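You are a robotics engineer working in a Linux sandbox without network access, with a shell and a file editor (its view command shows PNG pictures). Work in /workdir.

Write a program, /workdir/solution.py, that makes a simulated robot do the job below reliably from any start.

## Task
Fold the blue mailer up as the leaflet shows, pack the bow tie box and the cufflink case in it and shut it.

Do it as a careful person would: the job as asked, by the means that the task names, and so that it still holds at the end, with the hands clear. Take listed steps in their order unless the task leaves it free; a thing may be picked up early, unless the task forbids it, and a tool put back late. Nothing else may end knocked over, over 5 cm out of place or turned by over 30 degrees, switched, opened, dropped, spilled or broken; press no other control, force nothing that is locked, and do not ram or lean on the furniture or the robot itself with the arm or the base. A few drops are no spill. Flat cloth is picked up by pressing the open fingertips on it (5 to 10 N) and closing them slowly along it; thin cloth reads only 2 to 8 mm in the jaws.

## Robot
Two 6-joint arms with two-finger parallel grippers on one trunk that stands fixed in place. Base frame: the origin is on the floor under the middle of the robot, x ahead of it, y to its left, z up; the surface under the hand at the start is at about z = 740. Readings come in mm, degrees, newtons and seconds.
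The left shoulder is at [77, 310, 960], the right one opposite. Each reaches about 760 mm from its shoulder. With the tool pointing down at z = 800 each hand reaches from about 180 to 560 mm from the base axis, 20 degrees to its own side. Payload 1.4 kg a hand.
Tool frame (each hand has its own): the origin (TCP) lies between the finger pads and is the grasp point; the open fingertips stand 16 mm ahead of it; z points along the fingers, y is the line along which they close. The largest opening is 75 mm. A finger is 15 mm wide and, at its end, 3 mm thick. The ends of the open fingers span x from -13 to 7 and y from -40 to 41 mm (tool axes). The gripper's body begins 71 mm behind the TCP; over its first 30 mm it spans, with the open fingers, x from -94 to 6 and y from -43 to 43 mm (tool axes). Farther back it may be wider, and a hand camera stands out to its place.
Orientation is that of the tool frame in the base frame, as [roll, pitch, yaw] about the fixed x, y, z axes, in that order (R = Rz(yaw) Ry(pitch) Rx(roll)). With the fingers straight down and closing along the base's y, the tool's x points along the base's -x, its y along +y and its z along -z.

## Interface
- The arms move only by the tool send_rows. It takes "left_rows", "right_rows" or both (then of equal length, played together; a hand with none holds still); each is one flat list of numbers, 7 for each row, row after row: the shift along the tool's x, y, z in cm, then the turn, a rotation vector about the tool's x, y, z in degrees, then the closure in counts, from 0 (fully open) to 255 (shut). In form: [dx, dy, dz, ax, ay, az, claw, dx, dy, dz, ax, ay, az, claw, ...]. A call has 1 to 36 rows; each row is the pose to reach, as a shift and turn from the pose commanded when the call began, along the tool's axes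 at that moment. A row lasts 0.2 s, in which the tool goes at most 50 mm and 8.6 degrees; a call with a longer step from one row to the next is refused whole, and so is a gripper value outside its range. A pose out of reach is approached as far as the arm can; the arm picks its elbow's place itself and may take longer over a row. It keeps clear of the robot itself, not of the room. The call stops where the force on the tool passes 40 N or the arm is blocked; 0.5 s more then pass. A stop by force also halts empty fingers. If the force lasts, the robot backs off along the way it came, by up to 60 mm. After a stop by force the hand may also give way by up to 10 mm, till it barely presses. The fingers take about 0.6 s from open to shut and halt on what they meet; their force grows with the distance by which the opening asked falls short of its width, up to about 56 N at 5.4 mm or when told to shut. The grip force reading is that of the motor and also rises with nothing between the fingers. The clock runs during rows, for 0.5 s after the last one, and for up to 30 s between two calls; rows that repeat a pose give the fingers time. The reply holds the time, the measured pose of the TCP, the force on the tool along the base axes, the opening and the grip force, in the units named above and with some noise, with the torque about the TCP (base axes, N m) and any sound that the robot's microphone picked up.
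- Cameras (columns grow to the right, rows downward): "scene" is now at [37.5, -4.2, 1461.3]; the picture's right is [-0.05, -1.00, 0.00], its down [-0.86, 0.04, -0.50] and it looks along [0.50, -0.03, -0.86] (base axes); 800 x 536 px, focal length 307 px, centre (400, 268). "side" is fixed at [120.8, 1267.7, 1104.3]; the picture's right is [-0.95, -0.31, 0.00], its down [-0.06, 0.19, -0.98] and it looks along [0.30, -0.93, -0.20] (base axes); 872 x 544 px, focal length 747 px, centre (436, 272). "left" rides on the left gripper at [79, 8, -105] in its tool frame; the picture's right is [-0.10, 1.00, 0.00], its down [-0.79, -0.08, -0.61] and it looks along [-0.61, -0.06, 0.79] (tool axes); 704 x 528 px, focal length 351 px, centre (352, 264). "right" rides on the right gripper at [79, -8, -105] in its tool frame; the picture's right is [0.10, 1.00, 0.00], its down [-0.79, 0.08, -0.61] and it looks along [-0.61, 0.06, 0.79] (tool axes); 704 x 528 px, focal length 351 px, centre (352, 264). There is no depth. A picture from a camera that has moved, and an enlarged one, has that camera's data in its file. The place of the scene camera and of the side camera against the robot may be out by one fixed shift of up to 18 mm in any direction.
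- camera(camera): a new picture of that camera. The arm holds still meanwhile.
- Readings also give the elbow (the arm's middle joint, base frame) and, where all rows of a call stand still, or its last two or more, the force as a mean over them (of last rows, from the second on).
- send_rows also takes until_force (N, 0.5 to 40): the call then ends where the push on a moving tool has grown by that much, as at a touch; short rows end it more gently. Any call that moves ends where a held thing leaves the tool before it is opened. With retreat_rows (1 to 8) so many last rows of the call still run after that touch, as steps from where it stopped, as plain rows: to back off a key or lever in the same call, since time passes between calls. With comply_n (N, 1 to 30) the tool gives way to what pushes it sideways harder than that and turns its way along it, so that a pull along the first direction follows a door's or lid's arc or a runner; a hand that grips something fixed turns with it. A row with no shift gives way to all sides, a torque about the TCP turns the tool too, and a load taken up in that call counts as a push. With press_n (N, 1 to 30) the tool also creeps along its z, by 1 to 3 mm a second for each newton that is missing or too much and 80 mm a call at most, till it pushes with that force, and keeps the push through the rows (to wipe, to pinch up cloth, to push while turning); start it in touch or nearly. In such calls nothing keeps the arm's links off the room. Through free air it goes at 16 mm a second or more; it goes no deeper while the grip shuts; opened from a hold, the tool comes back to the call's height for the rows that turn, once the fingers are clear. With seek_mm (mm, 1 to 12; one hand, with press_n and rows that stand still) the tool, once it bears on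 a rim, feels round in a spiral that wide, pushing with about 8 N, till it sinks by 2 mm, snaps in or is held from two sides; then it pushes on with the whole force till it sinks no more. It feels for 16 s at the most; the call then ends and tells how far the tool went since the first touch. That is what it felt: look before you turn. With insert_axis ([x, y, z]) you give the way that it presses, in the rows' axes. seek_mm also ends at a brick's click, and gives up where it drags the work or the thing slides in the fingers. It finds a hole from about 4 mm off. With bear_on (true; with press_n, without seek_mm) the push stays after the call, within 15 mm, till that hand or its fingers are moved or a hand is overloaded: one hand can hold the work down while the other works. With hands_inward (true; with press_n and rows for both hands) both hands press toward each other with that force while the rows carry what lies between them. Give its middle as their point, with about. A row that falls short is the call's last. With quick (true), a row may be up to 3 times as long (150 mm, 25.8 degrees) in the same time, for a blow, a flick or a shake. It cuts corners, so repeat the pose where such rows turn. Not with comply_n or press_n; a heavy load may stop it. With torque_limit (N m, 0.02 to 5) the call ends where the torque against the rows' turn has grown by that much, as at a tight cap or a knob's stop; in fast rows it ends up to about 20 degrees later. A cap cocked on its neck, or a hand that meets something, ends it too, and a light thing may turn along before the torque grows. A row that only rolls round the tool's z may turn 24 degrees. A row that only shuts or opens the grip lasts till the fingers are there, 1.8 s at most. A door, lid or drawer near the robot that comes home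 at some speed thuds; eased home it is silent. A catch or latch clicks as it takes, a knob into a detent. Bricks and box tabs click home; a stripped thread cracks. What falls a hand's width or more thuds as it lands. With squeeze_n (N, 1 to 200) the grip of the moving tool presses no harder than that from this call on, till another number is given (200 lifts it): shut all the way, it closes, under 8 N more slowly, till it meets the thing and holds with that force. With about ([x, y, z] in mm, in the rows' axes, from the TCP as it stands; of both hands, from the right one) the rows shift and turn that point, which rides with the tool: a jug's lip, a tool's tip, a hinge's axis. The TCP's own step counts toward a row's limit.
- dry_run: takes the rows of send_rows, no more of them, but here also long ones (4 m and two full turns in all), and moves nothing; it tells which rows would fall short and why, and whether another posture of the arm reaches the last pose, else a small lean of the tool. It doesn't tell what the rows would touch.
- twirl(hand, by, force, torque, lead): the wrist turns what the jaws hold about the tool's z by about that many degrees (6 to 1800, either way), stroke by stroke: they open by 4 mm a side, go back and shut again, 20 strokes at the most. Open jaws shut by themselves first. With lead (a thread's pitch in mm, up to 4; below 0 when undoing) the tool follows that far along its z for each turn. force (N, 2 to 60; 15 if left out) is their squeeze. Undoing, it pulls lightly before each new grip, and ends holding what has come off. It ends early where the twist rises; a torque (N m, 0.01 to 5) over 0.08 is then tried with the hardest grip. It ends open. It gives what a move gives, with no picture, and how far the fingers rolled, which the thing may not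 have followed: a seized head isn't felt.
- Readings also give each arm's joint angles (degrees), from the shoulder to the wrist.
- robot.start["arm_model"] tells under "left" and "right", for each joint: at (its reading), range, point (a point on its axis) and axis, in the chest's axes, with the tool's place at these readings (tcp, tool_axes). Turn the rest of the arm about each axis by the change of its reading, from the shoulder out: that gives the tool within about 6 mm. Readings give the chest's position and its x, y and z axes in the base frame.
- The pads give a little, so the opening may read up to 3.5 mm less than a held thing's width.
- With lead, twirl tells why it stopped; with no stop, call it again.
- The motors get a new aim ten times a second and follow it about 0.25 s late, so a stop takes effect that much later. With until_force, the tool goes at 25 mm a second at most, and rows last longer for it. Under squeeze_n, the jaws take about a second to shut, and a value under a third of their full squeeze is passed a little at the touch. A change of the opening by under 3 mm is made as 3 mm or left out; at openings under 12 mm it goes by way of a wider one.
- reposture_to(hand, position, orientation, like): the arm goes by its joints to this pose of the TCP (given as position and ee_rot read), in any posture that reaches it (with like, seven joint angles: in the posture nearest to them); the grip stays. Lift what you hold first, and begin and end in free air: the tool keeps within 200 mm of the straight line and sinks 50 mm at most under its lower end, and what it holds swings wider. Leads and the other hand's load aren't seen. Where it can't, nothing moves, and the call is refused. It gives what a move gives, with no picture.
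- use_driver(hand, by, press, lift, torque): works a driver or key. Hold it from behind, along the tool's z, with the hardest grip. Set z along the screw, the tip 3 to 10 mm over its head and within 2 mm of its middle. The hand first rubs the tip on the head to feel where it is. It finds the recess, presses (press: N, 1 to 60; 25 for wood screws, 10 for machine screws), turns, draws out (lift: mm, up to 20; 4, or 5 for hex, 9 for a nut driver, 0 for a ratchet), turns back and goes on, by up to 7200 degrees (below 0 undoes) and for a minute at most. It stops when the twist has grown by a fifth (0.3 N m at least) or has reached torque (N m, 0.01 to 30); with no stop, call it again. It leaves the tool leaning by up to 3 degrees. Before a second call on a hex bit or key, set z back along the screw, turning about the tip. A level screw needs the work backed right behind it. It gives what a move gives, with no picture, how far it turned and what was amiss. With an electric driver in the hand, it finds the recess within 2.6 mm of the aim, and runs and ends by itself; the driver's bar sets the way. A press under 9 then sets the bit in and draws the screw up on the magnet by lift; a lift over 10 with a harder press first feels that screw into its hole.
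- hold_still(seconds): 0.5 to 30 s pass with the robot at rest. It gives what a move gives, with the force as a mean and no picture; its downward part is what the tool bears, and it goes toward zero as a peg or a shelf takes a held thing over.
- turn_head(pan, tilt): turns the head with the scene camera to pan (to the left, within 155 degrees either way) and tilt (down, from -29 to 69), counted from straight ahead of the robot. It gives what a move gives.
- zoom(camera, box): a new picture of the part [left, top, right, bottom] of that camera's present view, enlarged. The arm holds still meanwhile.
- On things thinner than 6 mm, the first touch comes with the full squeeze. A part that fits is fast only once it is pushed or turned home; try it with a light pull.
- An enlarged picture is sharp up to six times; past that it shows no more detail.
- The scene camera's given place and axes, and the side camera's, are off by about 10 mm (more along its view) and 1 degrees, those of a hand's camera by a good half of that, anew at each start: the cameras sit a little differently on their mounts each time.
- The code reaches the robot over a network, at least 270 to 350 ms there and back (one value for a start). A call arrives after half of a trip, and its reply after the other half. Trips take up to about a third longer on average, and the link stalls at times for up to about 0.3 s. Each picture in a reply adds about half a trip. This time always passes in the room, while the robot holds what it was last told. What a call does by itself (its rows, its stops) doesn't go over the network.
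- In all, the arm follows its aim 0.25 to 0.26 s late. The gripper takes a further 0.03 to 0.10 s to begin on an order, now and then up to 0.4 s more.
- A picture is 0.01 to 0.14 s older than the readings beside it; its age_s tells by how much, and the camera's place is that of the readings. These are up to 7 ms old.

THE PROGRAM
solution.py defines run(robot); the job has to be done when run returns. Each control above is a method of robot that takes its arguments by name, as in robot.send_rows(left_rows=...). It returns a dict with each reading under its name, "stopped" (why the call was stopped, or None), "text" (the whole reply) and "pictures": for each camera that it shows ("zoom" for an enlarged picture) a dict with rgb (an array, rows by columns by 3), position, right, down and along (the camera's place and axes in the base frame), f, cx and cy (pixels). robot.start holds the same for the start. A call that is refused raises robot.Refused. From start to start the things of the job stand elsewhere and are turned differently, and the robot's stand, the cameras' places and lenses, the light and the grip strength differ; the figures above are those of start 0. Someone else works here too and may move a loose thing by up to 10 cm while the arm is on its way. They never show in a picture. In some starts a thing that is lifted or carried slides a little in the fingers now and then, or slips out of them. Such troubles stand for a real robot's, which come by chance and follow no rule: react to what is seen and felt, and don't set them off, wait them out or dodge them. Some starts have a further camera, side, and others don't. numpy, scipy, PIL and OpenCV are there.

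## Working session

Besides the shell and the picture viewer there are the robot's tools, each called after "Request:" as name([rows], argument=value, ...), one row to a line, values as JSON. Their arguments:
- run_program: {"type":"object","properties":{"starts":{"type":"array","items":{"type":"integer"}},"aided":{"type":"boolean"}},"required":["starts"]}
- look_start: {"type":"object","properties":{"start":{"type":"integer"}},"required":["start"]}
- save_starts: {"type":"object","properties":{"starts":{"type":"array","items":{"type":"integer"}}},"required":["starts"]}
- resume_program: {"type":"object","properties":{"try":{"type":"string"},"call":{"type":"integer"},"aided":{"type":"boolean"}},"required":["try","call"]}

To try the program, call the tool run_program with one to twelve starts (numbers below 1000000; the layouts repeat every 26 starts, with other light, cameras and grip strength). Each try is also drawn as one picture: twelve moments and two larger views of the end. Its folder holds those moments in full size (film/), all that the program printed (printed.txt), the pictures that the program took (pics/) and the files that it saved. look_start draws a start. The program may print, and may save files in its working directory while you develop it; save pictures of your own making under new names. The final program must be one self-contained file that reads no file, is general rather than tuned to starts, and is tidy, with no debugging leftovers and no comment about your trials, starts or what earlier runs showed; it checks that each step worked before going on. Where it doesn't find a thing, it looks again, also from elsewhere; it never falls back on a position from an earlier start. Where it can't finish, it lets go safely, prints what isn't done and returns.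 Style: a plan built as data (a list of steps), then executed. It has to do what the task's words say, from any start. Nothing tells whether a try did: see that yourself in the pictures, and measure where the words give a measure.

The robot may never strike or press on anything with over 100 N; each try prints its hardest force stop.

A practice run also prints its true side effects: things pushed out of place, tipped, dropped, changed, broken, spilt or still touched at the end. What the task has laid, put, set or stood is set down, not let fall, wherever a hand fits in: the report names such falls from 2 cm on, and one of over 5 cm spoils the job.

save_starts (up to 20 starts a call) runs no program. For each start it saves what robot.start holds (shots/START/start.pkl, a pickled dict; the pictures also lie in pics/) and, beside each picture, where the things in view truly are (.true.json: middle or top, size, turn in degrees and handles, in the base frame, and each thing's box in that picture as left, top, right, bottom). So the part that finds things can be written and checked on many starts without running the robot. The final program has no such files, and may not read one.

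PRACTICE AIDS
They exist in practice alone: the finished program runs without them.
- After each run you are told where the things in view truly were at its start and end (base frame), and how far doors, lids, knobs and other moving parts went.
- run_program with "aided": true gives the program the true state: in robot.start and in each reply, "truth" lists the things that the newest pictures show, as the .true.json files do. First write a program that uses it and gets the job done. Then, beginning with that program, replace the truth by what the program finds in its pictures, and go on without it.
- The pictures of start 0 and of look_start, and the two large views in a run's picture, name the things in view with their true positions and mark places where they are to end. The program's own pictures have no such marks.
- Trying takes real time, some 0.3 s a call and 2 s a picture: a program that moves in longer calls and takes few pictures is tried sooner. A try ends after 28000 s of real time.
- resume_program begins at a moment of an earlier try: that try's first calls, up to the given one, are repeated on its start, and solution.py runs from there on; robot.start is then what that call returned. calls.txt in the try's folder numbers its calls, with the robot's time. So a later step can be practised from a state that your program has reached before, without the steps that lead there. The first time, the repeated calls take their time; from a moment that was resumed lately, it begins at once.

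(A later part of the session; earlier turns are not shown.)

View /workdir/view/s.png

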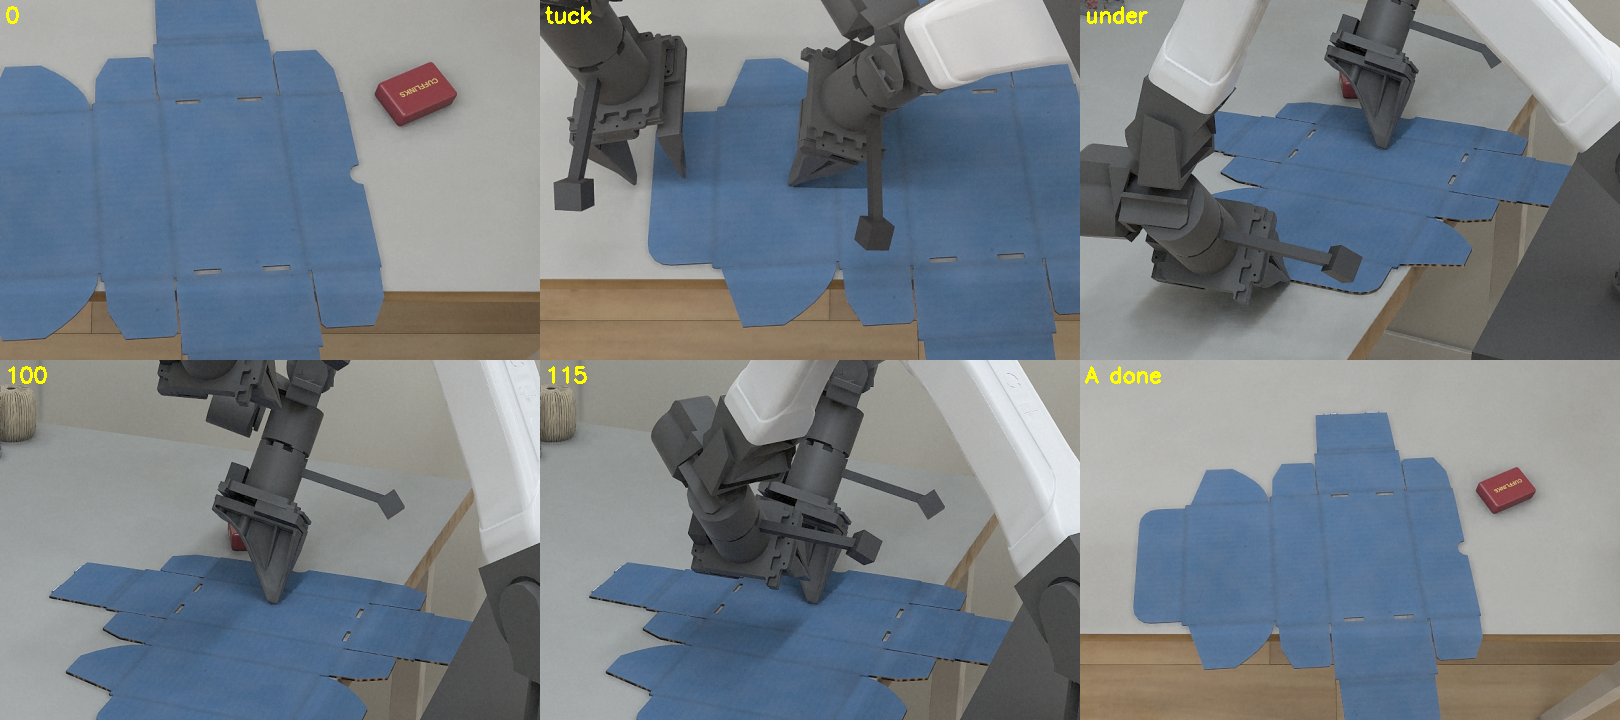

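```bash
cd /workdir && cat src/1_geom.py src/3_motion.py
```

```text
"""Fold the blue mailer, pack the bow tie box and the cufflink case in it and shut it.

Lengths are in mm, angles in degrees, forces in newtons. The mailer's own frame has its origin
on the table under the middle of the floor panel, u along the floor and v toward the lid.
"""
from collections import namedtuple

import cv2
import numpy as np
from scipy.ndimage import map_coordinates
from scipy.spatial.transform import Rotation

TABLE = 740.0
CARD = 3.0
LEFT, RIGHT = -1, 1
SIDES = (LEFT, RIGHT)


class Setback(Exception):
    """A step did not have its effect."""


# ---------------------------------------------------------------- geometry

def vec(*values):
    return np.array(values, float)


X, Y, Z = np.eye(3)


def sin(angle):
    return np.sin(np.radians(angle))


def cos(angle):
    return np.cos(np.radians(angle))


def wrap(angle, period=360):
    return (angle + period / 2) % period - period / 2


def unit(v):
    return v / (np.linalg.norm(v, axis=-1, keepdims=True) + 1e-12)


def turn(rotvec):
    """The matrix of a rotation vector."""
    return cv2.Rodrigues(np.radians(rotvec))[0]


def rotvec(matrix):
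    return Rotation.from_matrix(matrix).as_rotvec(degrees=True)


def tool_axes(along, camera_side):
    """Tool axes with the fingers along one direction and the hand camera toward another."""
    z = unit(vec(*along))
    x = unit(vec(*camera_side) - z * np.dot(camera_side, z))
    return np.column_stack([x, np.cross(z, x), z])


def solve(residuals, x, mean, sigma, scale, rounds=3):
    """Gauss-Newton with a Cauchy loss on the residuals and a normal prior on x."""
    x = np.array(x, float)
    for _ in range(rounds):
        r = residuals(x)
        slopes = np.column_stack([(residuals(x + d) - r) / 0.02 for d in 0.02 * np.eye(len(x))])
        weighted = slopes.T / (scale ** 2 + r ** 2)
        prior = 1 / np.square(sigma)
        x -= np.linalg.solve(weighted @ slopes + np.diag(prior), weighted @ r + prior * (x - mean))
    return x


# ---------------------------------------------------------------- the arm's kinematics

JOINT_MIN = vec(-148, -88, 2, -88, 2, -118)
JOINT_MAX = vec(173, 118, 175, 88, 178, 118)
LINKS = [vec(20, 0, 0), vec(0, 0, 264), vec(-60, 0, 245), vec(0, 0, 74), vec(0, 0, 0),
         vec(44, 0, 182.3)]
TCP_TO_TIP = vec(0, 0, 16)


def shoulder(side):
    return vec(60, -300 * side, 960)


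def forward(side, joints):
    """The fingertip's place, the tool's axes, and each joint's place and axis."""
    place, axes, hinges = shoulder(side), np.eye(3), []
    for axis, angle, link in zip((side * Z, Y, Y, Y, side * X, side * Z),
                                 joints - vec(0, 0, 0, 0, 90, 0), LINKS):
        hinges.append((place, axes @ axis))
        axes = axes @ turn(axis * angle)
        place = place + axes @ link
    return place, axes, hinges


def inverse(side, tip, axes):
    """The joint angles for a fingertip pose, or None if the arm cannot take it."""
    wrist = tip - axes @ LINKS[5] - shoulder(side)
    swing = np.degrees(np.arctan2(wrist[1], wrist[0]))
    local = turn(-swing * Z) @ axes
    lean = -np.degrees(np.arcsin(local[1, 2]))
    pitch = np.degrees(np.arctan2(local[0, 2], local[2, 2])) % 360
    rest = turn(-lean * X) @ turn(-pitch * Y) @ local
    roll = np.degrees(np.arctan2(rest[1, 0], rest[0, 0]))
    out = np.hypot(*wrist[:2]) - LINKS[0][0] - LINKS[3][2] * sin(pitch)
    up = wrist[2] - LINKS[3][2] * cos(pitch)
    upper, fore = LINKS[1][2], np.linalg.norm(LINKS[2])
    bend = (out ** 2 + up ** 2 - upper ** 2 - fore ** 2) / (2 * upper * fore)
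    if abs(bend) > 0.985:
        return None
    lift = np.degrees(np.arctan2(out, up)
                      - np.arctan2(fore * np.sqrt(1 - bend ** 2), upper + fore * bend))
    elbow = np.degrees(np.arccos(bend) + np.arctan2(-LINKS[2][0], LINKS[2][2]))
    joints = vec(side * swing, lift, elbow, pitch - lift - elbow, 90 + side * lean, side * roll)
    return joints if np.all((joints > JOINT_MIN) & (joints < JOINT_MAX)) else None


# ---------------------------------------------------------------- the mailer

Panel = namedtuple('Panel', 'parent hinge outward outline')


def blank_panels():
    """The panels of the flat blank, parents first. Paired ones are named (name, side)."""
    def across(*half):
        return list(half) + [(-u, v) for u, v in reversed(half)]

    def along(*half):
        return list(half) + [(u, -v) for u, v in reversed(half)]

    def panel(parent, hinge, outward, outline):
        outline = np.array(outline, float)
        if cv2.contourArea(outline.astype(np.float32), oriented=True) < 0:
            outline = outline[::-1]
        return Panel(parent, hinge * outward + CARD / 2 * Z, outward, outline)

    panels = {
        'floor': panel(None, 0, Y, across((98.2, -59), (98.2, 59))),
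        'front': panel('floor', 59, -Y, across((95, -126), (95, -59))),
        'back': panel('floor', 59, Y, across((95, 59), (95, 126))),
        'lid': panel('back', 126, Y, across((87, 126), (87, 240.6))),
        'tuck': panel('lid', 240.6, Y, across((82, 240.6), (82, 281), (76, 296), (62, 301.5))),
    }
    ear = [(95, 61.5), (144, 61.5), (149, 67), (149, 108), (124.5, 122), (95, 124)]
    wing = [(87, 129), (104, 133.5), (117, 142), (127, 153), (144, 178), (144, 213.5), (87, 234)]
    for s in SIDES:
        for name, parent, hinge, outline in (
                ('front ear', 'front', 95, [(u, -v) for u, v in ear]),
                ('back ear', 'back', 95, ear),
                ('wing', 'lid', 87, wing),
                ('outer', 'floor', 98.2, along((98.2, 60.5), (165.3, 60.5))),
                ('top', ('outer', s), 165.3, along((165.3, 56), (172, 56))),
                ('inner', ('top', s), 172, along((172, 56), (236, 53)))):
            panels[name, s] = panel(parent, hinge, s * X, [(s * u, v) for u, v in outline])
    return panels


PANELS = blank_panels()
PLACE = ('x', 'y', 'yaw')


class Body:
    """Something that stands on the table; its state holds x, y, yaw and any crease angles."""

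    def __init__(self, state):
        self.state = dict(state)

    def __getitem__(self, key):
        return self.state.get(key, 0.0)

    def but(self, changes):
        return type(self)({**self.state, **dict(changes)})

    @property
    def origin(self):
        return vec(self['x'], self['y'], TABLE)

    @property
    def axes(self):
        return turn(self['yaw'] * Z)

    def world(self, point):
        return self.origin + np.asarray(point, float) @ self.axes.T

    def local(self, point):
        return (point - self.origin) @ self.axes


class Mailer(Body):
    def frames(self):
        """For each panel, the turn and shift that take the flat blank to its place."""
        frames = {'floor': (self.axes, self.origin)}
        for name, panel in PANELS.items():
            if panel.parent:
                axes, origin = frames[panel.parent]
                fold = turn(self[name] * vec(panel.outward[1], -panel.outward[0], 0))
                frames[name] = axes @ fold, origin + axes @ (panel.hinge - fold @ panel.hinge)
        return frames


# ---------------------------------------------------------------- motion

OPEN = 75.0
JOINT_STIFFNESS = np.radians(vec(80, 80, 80, 20, 20, 20)) * 1000  # N mm for each degree
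JOINT_FRICTION = vec(0.3, 0.7, 0.55, 0.3, 0.42, 0.48)  # degrees by which a joint trails


class Goal(namedtuple('Goal', 'tip axes opening force step swing')):
    """A fingertip pose in the base frame, and the force that the tip is to exert there.

    It is reached at `step` mm a row, in a straight line or, with `swing`, joint by joint.
    """

    def but(self, shift=0, **changes):
        return self._replace(tip=self.tip + shift, **changes)

    def back(self, distance, **changes):
        return self.but(-distance * self.axes[:, 2], **changes)


def goal(tip, axes, opening=0.0, force=(0, 0, 0), step=30, swing=False):
    return Goal(vec(*tip), axes, opening, vec(*force), step, swing)


class Arm:
    """Turns goals into rows, making up for the soft joints and their friction."""

    def __init__(self, side, reply):
        self.side, self.name = side, 'left' if side == LEFT else 'right'
        self.model = Kinematics(side)
        self.sag, self.slack = np.zeros(6), np.zeros(6)
        self.read(reply)
        self.opening = OPEN
        self.give_in()

    def read(self, reply):
        self.joints = np.delete(reply[self.name + '_joint angles'], 2).astype(float)
        self.width = reply[self.name + '_grip_width']
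        self.push = vec(*reply.get(self.name + '_mean force', reply[self.name + '_force']))

    def give_in(self):
        """Takes the place where the arm stands as the one commanded."""
        self.aim, self.sent, self.force = self.joints.copy(), self.joints.copy(), np.zeros(3)

    @property
    def tip(self):
        return self.model.pose(self.joints)[0]

    def here(self, **changes):
        """The goal that was last aimed at."""
        return goal(*self.model.pose(self.aim), self.opening, self.force).but(**changes)

    def reaches(self, *goals):
        return all(self.model.joints(g.tip, g.axes) is not None for g in goals)

    def solve(self, tip, axes):
        joints = self.model.joints(tip, axes)
        if joints is None:
            raise Setback(f'the {self.name} arm cannot reach {np.round(tip)}')
        return joints

    def rows_needed(self, start, end):
        a, b = self.solve(start.tip, start.axes), self.solve(end.tip, end.axes)
        poses = [self.model.pose(a + (b - a) * k / 6) for k in range(7)] if end.swing \
            else [start[:2], end[:2]]
        way = sum(np.linalg.norm(q[0] - p[0]) for p, q in zip(poses, poses[1:]))
        angle = sum(np.linalg.norm(rotvec(p[1].T @ q[1])) for p, q in zip(poses, poses[1:]))
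        return int(np.ceil(max(way / end.step, angle / min(7, end.step / 2), 0.1,
                               np.linalg.norm(end.force - start.force) / 9)))

    def between(self, start, end, share):
        if end.swing:
            a, b = self.solve(start.tip, start.axes), self.solve(end.tip, end.axes)
            joints = a + (b - a) * share
        else:
            joints = self.solve(start.tip + (end.tip - start.tip) * share,
                                start.axes @ turn(share * rotvec(start.axes.T @ end.axes)))
        return joints, start.force + (end.force - start.force) * share, end.opening

    def command(self, joints, force, opening):
        """The joint angles to ask for so that the arm gets to these and exerts the force."""
        tip, _, hinges = forward(self.side, joints)
        torque = vec(*(np.cross(axis, tip - place) @ force for place, axis in hinges))
        self.slack = np.clip(self.slack + (joints - self.aim) / 0.2, -1, 1)
        self.aim, self.force, self.opening = joints, force, opening
        return joints + self.sag + self.slack * JOINT_FRICTION + torque / JOINT_STIFFNESS

    def tcp(self, joints):
        tip, axes, _ = forward(self.side, joints)
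        return tip - axes @ TCP_TO_TIP, axes

    def stride(self, a, b):
        """The step between two commands, as a share of the longest that a row may take."""
        (p, turned), (q, axes) = self.tcp(a), self.tcp(b)
        return max(np.linalg.norm(q - p) / 48, np.linalg.norm(rotvec(turned.T @ axes)) / 8.2)

    def row(self, joints, opening):
        (origin, frame), (place, axes) = self.tcp(self.sent), self.tcp(joints)
        return [float(value) for value in (*((place - origin) @ frame / 10),
                                           *rotvec(frame.T @ axes),
                                           round(255 * (1 - opening / OPEN)))]


class Rig:
    """The two arms and the cameras."""

    def __init__(self, robot):
        self.robot = robot
        self.arms = {side: Arm(side, robot.start) for side in SIDES}
        self.overview = None

    def read(self, reply):
        for arm in self.arms.values():
            arm.read(reply)
        return reply

    def move(self, paths, rest=0, **options):
        """Takes each hand through its list of goals; hands keep time goal by goal."""
        arms = [self.arms[side] for side in paths]
        starts, plan = [arm.here() for arm in arms], []
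        for index in range(max(map(len, paths.values()))):
            ends = [path[min(index, len(path) - 1)] for path in paths.values()]
            count = max(arm.rows_needed(a, b) for arm, a, b in zip(arms, starts, ends))
            plan += [[arm.between(a, b, (k + 1) / count) for arm, a, b in zip(arms, starts, ends)]
                     for k in range(count)]
            starts = ends
        rows, last = [], [arm.sent for arm in arms]
        for states in plan + plan[-1:] * rest:
            asked = [arm.command(*state) for arm, state in zip(arms, states)]
            count = 1 + int(max(arm.stride(a, b) for arm, a, b in zip(arms, last, asked)))
            rows += [[(a + (b - a) * (k + 1) / count, arm.opening)
                      for arm, a, b in zip(arms, last, asked)] for k in range(count)]
            last = asked
        for first in range(0, len(rows), 36):
            batch = rows[first:first + 36]
            reply = self.read(self.robot.send_rows(**options, **{
                arm.name + '_rows': [value for row in batch for value in arm.row(*row[k])]
                for k, arm in enumerate(arms)}))
            for arm, (joints, _) in zip(arms, batch[-1]):
                arm.sent = joints
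            if reply['stopped']:
                for arm in arms:
                    arm.give_in()
                raise Setback(f"a move was stopped: {reply['stopped']}")
        return reply

    def hover(self, paths, **options):
        """A move that ends in free air, where the arms' sag can be learnt."""
        self.move(paths, **options)
        for side in paths:
            arm = self.arms[side]
            arm.sag += np.clip(0.6 * (arm.aim - arm.joints), -0.3, 0.3)

    def pin_down(self, side, target):
        """Goes to a goal by an absolute order, which makes the commanded pose known exactly."""
        arm = self.arms[side]
        joints = arm.solve(target.tip, target.axes)
        place, axes = arm.tcp(joints)
        angles = Rotation.from_matrix(axes).as_euler('xyz', degrees=True)
        self.read(self.robot.reposture_to(hand=arm.name, position=place.tolist(),
                                          orientation=angles.tolist()))
        arm.aim, arm.sent, arm.force = joints, joints, np.zeros(3)

    def scene(self):
        """The scene camera's whole view."""
        picture = self.robot.camera(camera='scene')['pictures']['scene']
        self.overview = View(picture, self.overview and self.overview.camera)
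        return self.overview

    def closeup(self, point, radius):
        """The scene camera's enlarged view round a point."""
        view = self.overview
        half = vec(1.3, 0.87) * radius * view.focal / np.linalg.norm(point - view.camera.place)
        middle = np.clip(view.project(point), half, view.size - half)
        box = [int(round(value)) for value in (*(middle - half), *(middle + half))]
        return View(self.robot.zoom(camera='scene', box=box)['pictures']['zoom'], view.camera)

    def snapshot(self, side):
        """A hand camera's picture, with the joint readings and the camera's nominal mount."""
        arm = self.arms[side]
        view = View(self.robot.camera(camera=arm.name)['pictures'][arm.name])
        tip, axes, _ = forward(side, arm.joints)
        mount = Camera((view.camera.place - tip) @ axes, axes.T @ view.camera.axes)
        return Snapshot(view, arm.joints, mount)
```

```bash
cd /workdir && cat src/4_job.py dev/dbg.py dev/x.py dev/mk.py dev/show.sh; ls; ls dev
```

```text
# ---------------------------------------------------------------- the job

UPRIGHT = tool_axes(-Z, -X)
HUB = vec(0, 50, 0)
DRAG_SPOTS = [(vec(*a, CARD), vec(*b, CARD)) for a, b in (
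    ((-140, 0), (140, 0)), ((0, -90), (0, 190)), ((-118, -90), (118, 90)), ((118, -90), (-118, 90)))]


def outward(side):
    """The base direction toward an arm's own side."""
    return -side * Y


def leaning(side, sideways, ahead=0.0, camera=-X):
    """Tool axes pointing down, the hand leaning to its own side and back toward the robot."""
    return tool_axes(-Z - outward(side) * np.tan(np.radians(sideways))
                     + X * np.tan(np.radians(ahead)), camera)


class Workbench:
    """What the robot knows of the table, and the ways of looking and moving about."""

    def __init__(self, robot):
        self.rig = Rig(robot)
        self.arms = self.rig.arms
        self.mailer, self.items, self.edge = None, {}, None

    def note(self, *words):
        self.rig.robot.log(*words)

    def at(self, point, along, camera, **how):
        """A goal given in the mailer's frame."""
        axes = self.mailer.axes
        how['force'] = axes @ how.get('force', np.zeros(3))
        return goal(self.mailer.world(point), axes @ tool_axes(along, camera), **how)

    def aside(self, side, **how):
        """Where a hand waits, out of the scene camera's view of the work."""
        how.setdefault('opening', self.arms[side].opening)
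        return goal(vec(290, 0, TABLE + 170) + 400 * outward(side), UPRIGHT, step=45, swing=True,
                    **how)

    def survey(self):
        for side in SIDES:
            self.rig.pin_down(side, self.aside(side).but(vec(-30, 0, 20) + 80 * outward(side)))
        self.rig.robot.turn_head(pan=0, tilt=62)
        view = self.rig.scene()
        self.edge = find_table_edge(view)
        self.mailer = search_blank(view)
        view = self.rig.closeup(self.mailer.world((0, 70, 0)), 330)
        self.mailer, _ = fit_rigid(view, self.mailer, BLANK, blue_ends, (25, 15, 10))
        seen = sight_blank(view, self.mailer, view.camera, self.mailer.origin, (12, 8, 5, 3, 3))
        if len(seen.points) < 0.55 * len(BLANK.points):
            raise Setback('the flat mailer cannot be made out')
        self.rig.overview.camera = seen.camera

    def see_blank(self):
        """Finds the flat blank anew; returns how far it lies from where it was thought to."""
        before = self.mailer
        for _ in range(2):
            view = self.rig.closeup(self.mailer.world((0, 70, 0)), 330)
            self.mailer, share = fit_rigid(view, self.mailer, BLANK, blue_ends, (25, 12, 6, 4))
            if share > 0.55:
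                return np.linalg.norm(self.mailer.world(BLANK.points)
                                      - before.world(BLANK.points), axis=1).max()
            self.mailer = search_blank(self.rig.scene())
        raise Setback('the flat mailer cannot be made out')

    def calibrate(self, side):
        """Learns the arm's errors from hand camera pictures of the flat blank."""
        middle = self.mailer.world((0, 40, 0))
        middle = vec(np.clip(middle[0], 380, 450), np.clip(middle[1], -80, 80), TABLE)
        away = outward(side)
        poses = [(vec(-30, 0, 130) + 150 * away, leaning(side, 10, 0)),
                 (vec(-90, 0, 70) + 40 * away, leaning(side, 5, 28)),
                 (vec(-20, 0, 60) - 10 * away, leaning(side, 30, 12)),
                 (vec(-80, 0, 100) + 70 * away, leaning(side, 0, -10, -X - 0.6 * away)),
                 (vec(20, 0, 60) + 130 * away, leaning(side, 25, 5, away)),
                 (vec(-40, 0, 70) + 200 * away, leaning(side, 40, 0, away - X))]
        snapshots = []
        self.see_blank()
        for offset, axes in poses:
            pose = goal(middle + offset, axes, OPEN, step=45, swing=True)
            if self.arms[side].reaches(pose):
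                self.rig.hover({side: [pose]}, rest=1)
                snapshots.append(self.rig.snapshot(side))
        self.rig.hover({side: [self.aside(side)]})
        if self.see_blank() > 2:
            raise Setback('the mailer was moved while it served as a target')
        self.arms[side].model = calibrate_arm(side, snapshots, self.mailer)

    def drag_stroke(self, spots, end, spin):
        """Both fingertips' paths for sliding the blank's hub to `end` while turning it."""
        def pose(share):
            body = self.mailer.but({'yaw': self.mailer['yaw'] + spin * share})
            hub = self.mailer.world(HUB) * (1 - share) + end * share
            return body.but(zip('xy', hub - body.axes @ HUB))

        paths = {}
        for side, spot in zip(SIDES, sorted(spots, key=lambda p: -pose(0.5).world(p)[1])):
            tips = [pose(k / 8).world(spot) for k in range(10)]
            on = [goal(a, leaning(side, 22, 15), force=5 * unit(b - a) - 6 * Z, step=15)
                  for a, b in zip(tips, tips[1:])]
            first, last = (g.but(force=np.zeros(3), step=30) for g in (on[0], on[-1]))
            paths[side] = [first.but(50 * Z, step=45, swing=True), first.but(10 * Z),
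                           first.but(step=8), first.but(force=-6 * Z), *on, on[-1],
                           last.but(force=-4 * Z), last.but(5 * Z, step=8), last.but(50 * Z)]
        feasible = all(self.arms[side].reaches(*path)
                       and min(g.tip[0] for g in path) > max(self.edge + 25, 250)
                       for side, path in paths.items())
        apart = min(a.tip[1] - b.tip[1] for a, b in zip(paths[LEFT], paths[RIGHT]))
        return (apart if feasible else 0), paths, pose(1)

    def drag_blank(self, x, y, yaw):
        """Slides the flat blank to a place under two fingertips, stroke by stroke."""
        end = Mailer({'x': x, 'y': y, 'yaw': yaw}).world(HUB)
        for _ in range(7):
            spin = wrap(yaw - self.mailer['yaw'])
            if np.linalg.norm(end - self.mailer.world(HUB)) < 20 and abs(spin) < 7:
                return
            for limit in (75, 55, 35, 15, 0):
                stroke = np.clip(1.1 * spin, -limit, limit)
                apart, paths, result = max((self.drag_stroke(spots, end, stroke)
                                            for spots in DRAG_SPOTS), key=lambda s: s[0])
                if apart > 150:
                    break
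            else:
                raise Setback('the blank cannot be reached with both hands')
            self.rig.hover({side: path + [self.aside(side, opening=0)]
                            for side, path in paths.items()})
            self.mailer = result
            self.see_blank()
        raise Setback('the blank does not follow the fingers')

    def hold_down(self, side, spot, along, camera, force=20):
        """The way to pressing the card down with shut fingers, and the way back."""
        on = self.at((*spot, CARD), along, camera, step=8)
        return ([on.but(90 * Z, step=45, swing=True), on.but(12 * Z, step=30), on,
                 on.but(force=-force * Z)],
                [on, on.but(90 * Z, step=30)])

    def arc(self, panel, camera):
        """A maker of goals in polar terms about a flap's crease, angle 0 being flat."""
        hinge, out = PANELS[panel].hinge, PANELS[panel].outward

        def on_arc(radius, angle, tilt, opening=0.0, shift=0.0, inward=0.0, upward=0.0, step=20):
            radial, tangent = out * cos(angle) + Z * sin(angle), Z * cos(angle) - out * sin(angle)
            pad_to_middle = (Z * sin(tilt) - out * cos(tilt)) * opening / 2
            return self.at(hinge + radius * radial + pad_to_middle + shift,
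                           -out * sin(tilt) - Z * cos(tilt), camera, opening=opening,
                           force=upward * tangent - inward * radial, step=step)

        return on_arc

    def scoop(self, panel, length, camera, top, shift=0.0, pushes=(8, 8)):
        """Bends up a flap that lies flat, by the friction of a finger pad against its edge.

        Returns the way to a hover beside the edge, and the stroke itself.
        """
        arc = self.arc(panel, camera)

        def edge(angle, gap=0.0, height=0.0, step=8, **force):
            return arc(length + gap, angle, 10, 45, shift + height * Z, step=step, **force)

        approach = [edge(0, 12, 70, step=45).but(swing=True), edge(0, 10, 12, step=30)]
        stroke = [edge(0, 10), edge(0, 8, upward=-3), edge(0, inward=3, upward=-3),
                  *[edge(0, inward=pushes[0], upward=-2)] * 2,
                  *(edge(angle, inward=np.interp(angle, (5, 20), pushes), upward=2.5)
                    for angle in np.arange(0, top + 1, 5.0)),
                  edge(top, inward=3, upward=2.5), edge(top, 12)]
        return approach, stroke


# ================================================================ development only
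import pickle, base64, time
np.set_printoptions(precision=1, suppress=True, linewidth=200)
class Spy:
    def __init__(s, robot, n=0):
        s.r = robot; s.start = robot.start; s.Refused = robot.Refused; s.n = n; s.f = open('log.txt', 'w'); s.T = {}; s.now = {}; s.snaps = []; s.clock = 0; s.note(robot.start); s.views = []
    def log(s, *a): print('%d/%.0fs' % (s.n, s.clock), *a, file=s.f, flush=True)
    def note(s, r):
        s.clock = r.get('clock', s.clock)
        if r.get('truth'):
            s.now = {t['name'].replace('blue mailer', '').strip(): t for t in r['truth']}; s.T.update(s.now)
        for l in r['text'].split('\n'):
            if l and ':' not in l[:45] and 'taken' not in l and 'times' not in l and 'joints allow' not in l or l.startswith(('stop', 'sound', 'heard')): s.log('   !!', l[:200])
    def __getattr__(s, name):
        def call(**k):
            r = getattr(s.r, name)(**k); s.n += 1; s.note(r); return r
        return call
def short(k): return ''.join(w[0] if w != 'lid' else 'L' for w in k.split())
def state(job, tag, *sides):
    s = job.rig.robot; m = job.mailer
    t = ' '.join('%s=%.0f' % (short(k), v['now']) for k, v in sorted(s.now.items()) if abs(v.get('now', 0)) > .5)
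    T = s.now.get('')
    if T: t += ' M%s y%.0f t%s' % (T['centre'], T['yaw'], T['tilt'])
    for side in sides:
        a = job.arms[side]; t = '%s tip%s F%s w%.1f ' % (a.name[0], m.local(a.tip), a.push @ m.axes, a.width) + t
    s.log(tag, t)
def snap(job, tag, cam='scene', at=(0, 30, 40), r=200, view=None):
    s = job.rig.robot; p = job.mailer.world(at)
    if view is not None: v = view
    elif cam == 'scene': v = job.rig.closeup(p, r)
    elif cam == 'side':
        c = View(s.camera(camera='side')['pictures']['side']) if not hasattr(job, 'sideview') else job.sideview; job.sideview = c
        h = vec(1.3, .87) * r * c.focal / np.linalg.norm(p - c.camera.place); m = np.clip(c.project(p), h, c.size - h)
        v = View(s.zoom(camera='side', box=[int(x) for x in (*(m - h), *(m + h))])['pictures']['zoom'])
    else: v = View(s.camera(camera=cam)['pictures'][cam])
    im = cv2.resize(v.rgb[:, :, ::-1], (540, 360), interpolation=cv2.INTER_AREA); im = ((im / 255.) ** 0.7 * 255).astype(np.uint8)
    cv2.putText(im, tag, (5, 22), 0, 0.7, (0, 255, 255), 2); s.snaps.append(im)
    L = s.snaps + [0 * im] * (-len(s.snaps) % 3)
    cv2.imwrite('snaps.png', np.vstack([np.hstack(L[i:i + 3]) for i in range(0, len(L), 3)]))
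    if cam == 'scene': keep(job, tag, v)
    return v
def keep(job, tag, v):
    s = job.rig.robot
    s.views.append(dict(tag=tag, n=s.n, png=cv2.imencode('.png', v.rgb)[1], f=v.focal, cx=v.centre[0] + .5, cy=v.centre[1] + .5, cam=tuple(v.camera), mailer=dict(job.mailer.state), truth=dict(s.now)))
    pickle.dump(s.views, open('views.pkl', 'wb'))
def checkpoint(job, name):
    s = job.rig.robot; o = job.rig.overview
    d = dict(n=s.n, arms={k: dict(vars(a), model=dict(vars(a.model))) for k, a in job.arms.items()}, cam=tuple(o.camera), f=o.focal, c=o.centre, size=o.size,
             mailer=job.mailer.state, items={k: v.state for k, v in job.items.items()},
             rest={k: v for k, v in vars(job).items() if k not in ('rig', 'arms', 'mailer', 'items', 'sideview')})
    pickle.dump(d, open('cp_%s.pkl' % name, 'wb')); s.log('== checkpoint', name)
def begin(robot, cls):
    d = pickle.loads(base64.b64decode(RESUME)) if RESUME else None
    spy = Spy(robot, d['n'] if d else 0)
    if d and 'left_joint angles' not in robot.start: spy.start = spy.hold_still(seconds=0.5)
    job = cls(spy)
    if d:
        for k, a in job.arms.items():
            m = d['arms'][k].pop('model'); vars(a).update(d['arms'][k]); vars(a.model).update(m)
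        job.rig.overview = View(dict(rgb=np.zeros((d['size'][1], d['size'][0], 3), np.uint8), f=d['f'], cx=d['c'][0] + .5, cy=d['c'][1] + .5), Camera(*d['cam']))
        job.mailer = Mailer(d['mailer']); job.items = {k: Body(v) for k, v in d['items'].items()}; vars(job).update(d['rest'])
    return job
def run(robot):
    j=begin(robot,Workbench); log=j.rig.robot.log; mv=j.rig.move
    lid=j.lid_side; fr=-lid; near=lid*X
    snap(j,'0',at=(0,-40,0),r=200)
    down,up=j.hold_down(lid,(25,15),-Z-0.6*Y-0.2*near,near)
    a,st=j.scoop('front',67,near,45,shift=25*X)
    j.rig.hover({lid:down[:2],fr:a}); mv({lid:down[2:]}); mv({fr:st}); state(j,'scooped',fr,lid)
    arc=j.arc('front',near); sh=25*X
    mv({fr:[arc(92,25,30,shift=sh),arc(80,3,45,shift=sh),arc(58,3,45,shift=sh,step=10)]}); state(j,'under',fr)
    mv({fr:[arc(54,t,45,shift=sh,upward=2.5,step=12) for t in range(10,91,10)]}); state(j,'90',fr)
    mv({fr:[arc(60,50,45,shift=sh),arc(110,50,45,shift=sh)],lid:up}); state(j,'rest',fr)
    down,up=j.hold_down(fr,(0,170),-Z+0.6*Y-0.2*near,near)
    a,st=j.scoop('tuck',61,near,40)
    mv({fr:[j.arms[fr].here().but(70*Z)],lid:a[:1]})
    j.rig.hover({fr:[down[0].but(30*Z),down[1]],lid:a}); mv({fr:down[2:]})
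    snap(j,'tuck',at=(0,150,0),r=200)
    mv({lid:st}); state(j,'scooped',lid,fr)
    down,up2=j.hold_down(fr,(0,-15),-Z+0.55*Y-0.2*near,near,12)
    arc=j.arc('tuck',near)
    mv({fr:up+[down[0].but(swing=False)]+down[1:],lid:[arc(90,25,30),arc(80,2,50)]}); state(j,'held',lid,fr)
    mv({lid:[arc(52,2,50,step=10)]}); state(j,'under',lid)
    snap(j,'under','side',at=(0,150,40))
    arc=j.arc('back',near)
    for lo,hi in ((5,45),(50,100)):
        mv({lid:[arc(np.interp(t,(0,30),(230,222)),t,50,upward=.7,step=25) for t in range(lo,hi+1,5)]}); state(j,'raise %d'%hi,lid)
    snap(j,'100','side',at=(0,50,100))
    mv({lid:[arc(170,92,50),arc(55,85,50)]}); state(j,'down',lid)
    mv({lid:[arc(55,t,50,upward=2.5,step=10) for t in (95,105,115)]},rest=1); state(j,'115',lid)
    snap(j,'115','side',at=(0,50,100))
    mv({lid:[arc(60,70,50),arc(130,50,50)]}); state(j,'rest',lid)
    j.rig.hover({fr:up2+[j.aside(fr)],lid:[j.aside(lid)]})
    snap(j,'A done',r=260); state(j,'end'); checkpoint(j,'walls')
import sys,glob,base64,pickle
src=''.join(open(f).read() for f in sorted(glob.glob('src/*.py')))
if len(sys.argv)>1:
    cp=''
    if len(sys.argv)>2:
        run,name=sys.argv[2].split(':'); f=glob.glob(f'runs/{run}*/cp_{name}.pkl')[0]; raw=open(f,'rb').read(); cp=base64.b64encode(raw).decode()
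        print('resume',f.split('/')[1],pickle.loads(raw)['n'])
    src+=open('dev/dbg.py').read()+f'RESUME = {cp!r}\n'+open(sys.argv[1]).read()
compile(src,'solution.py','exec'); open('solution.py','w').write(src)
n=${1:-$(ls runs | tail -1 | cut -c1-3)}
for d in runs/${n}*; do echo $d; cat $d/log.txt; cp $d/snaps.png view/s.png 2>/dev/null; tail -4 $d/printed.txt | cut -c1-300; done
dev
pics
runs
shots
solution.py
src
start0
view
dbg.py
e1.py
e2.py
hid.py
hid2.py
lib0.py
mk.py
mk.sh
montage.py
rect.py
show.sh
x.py
```

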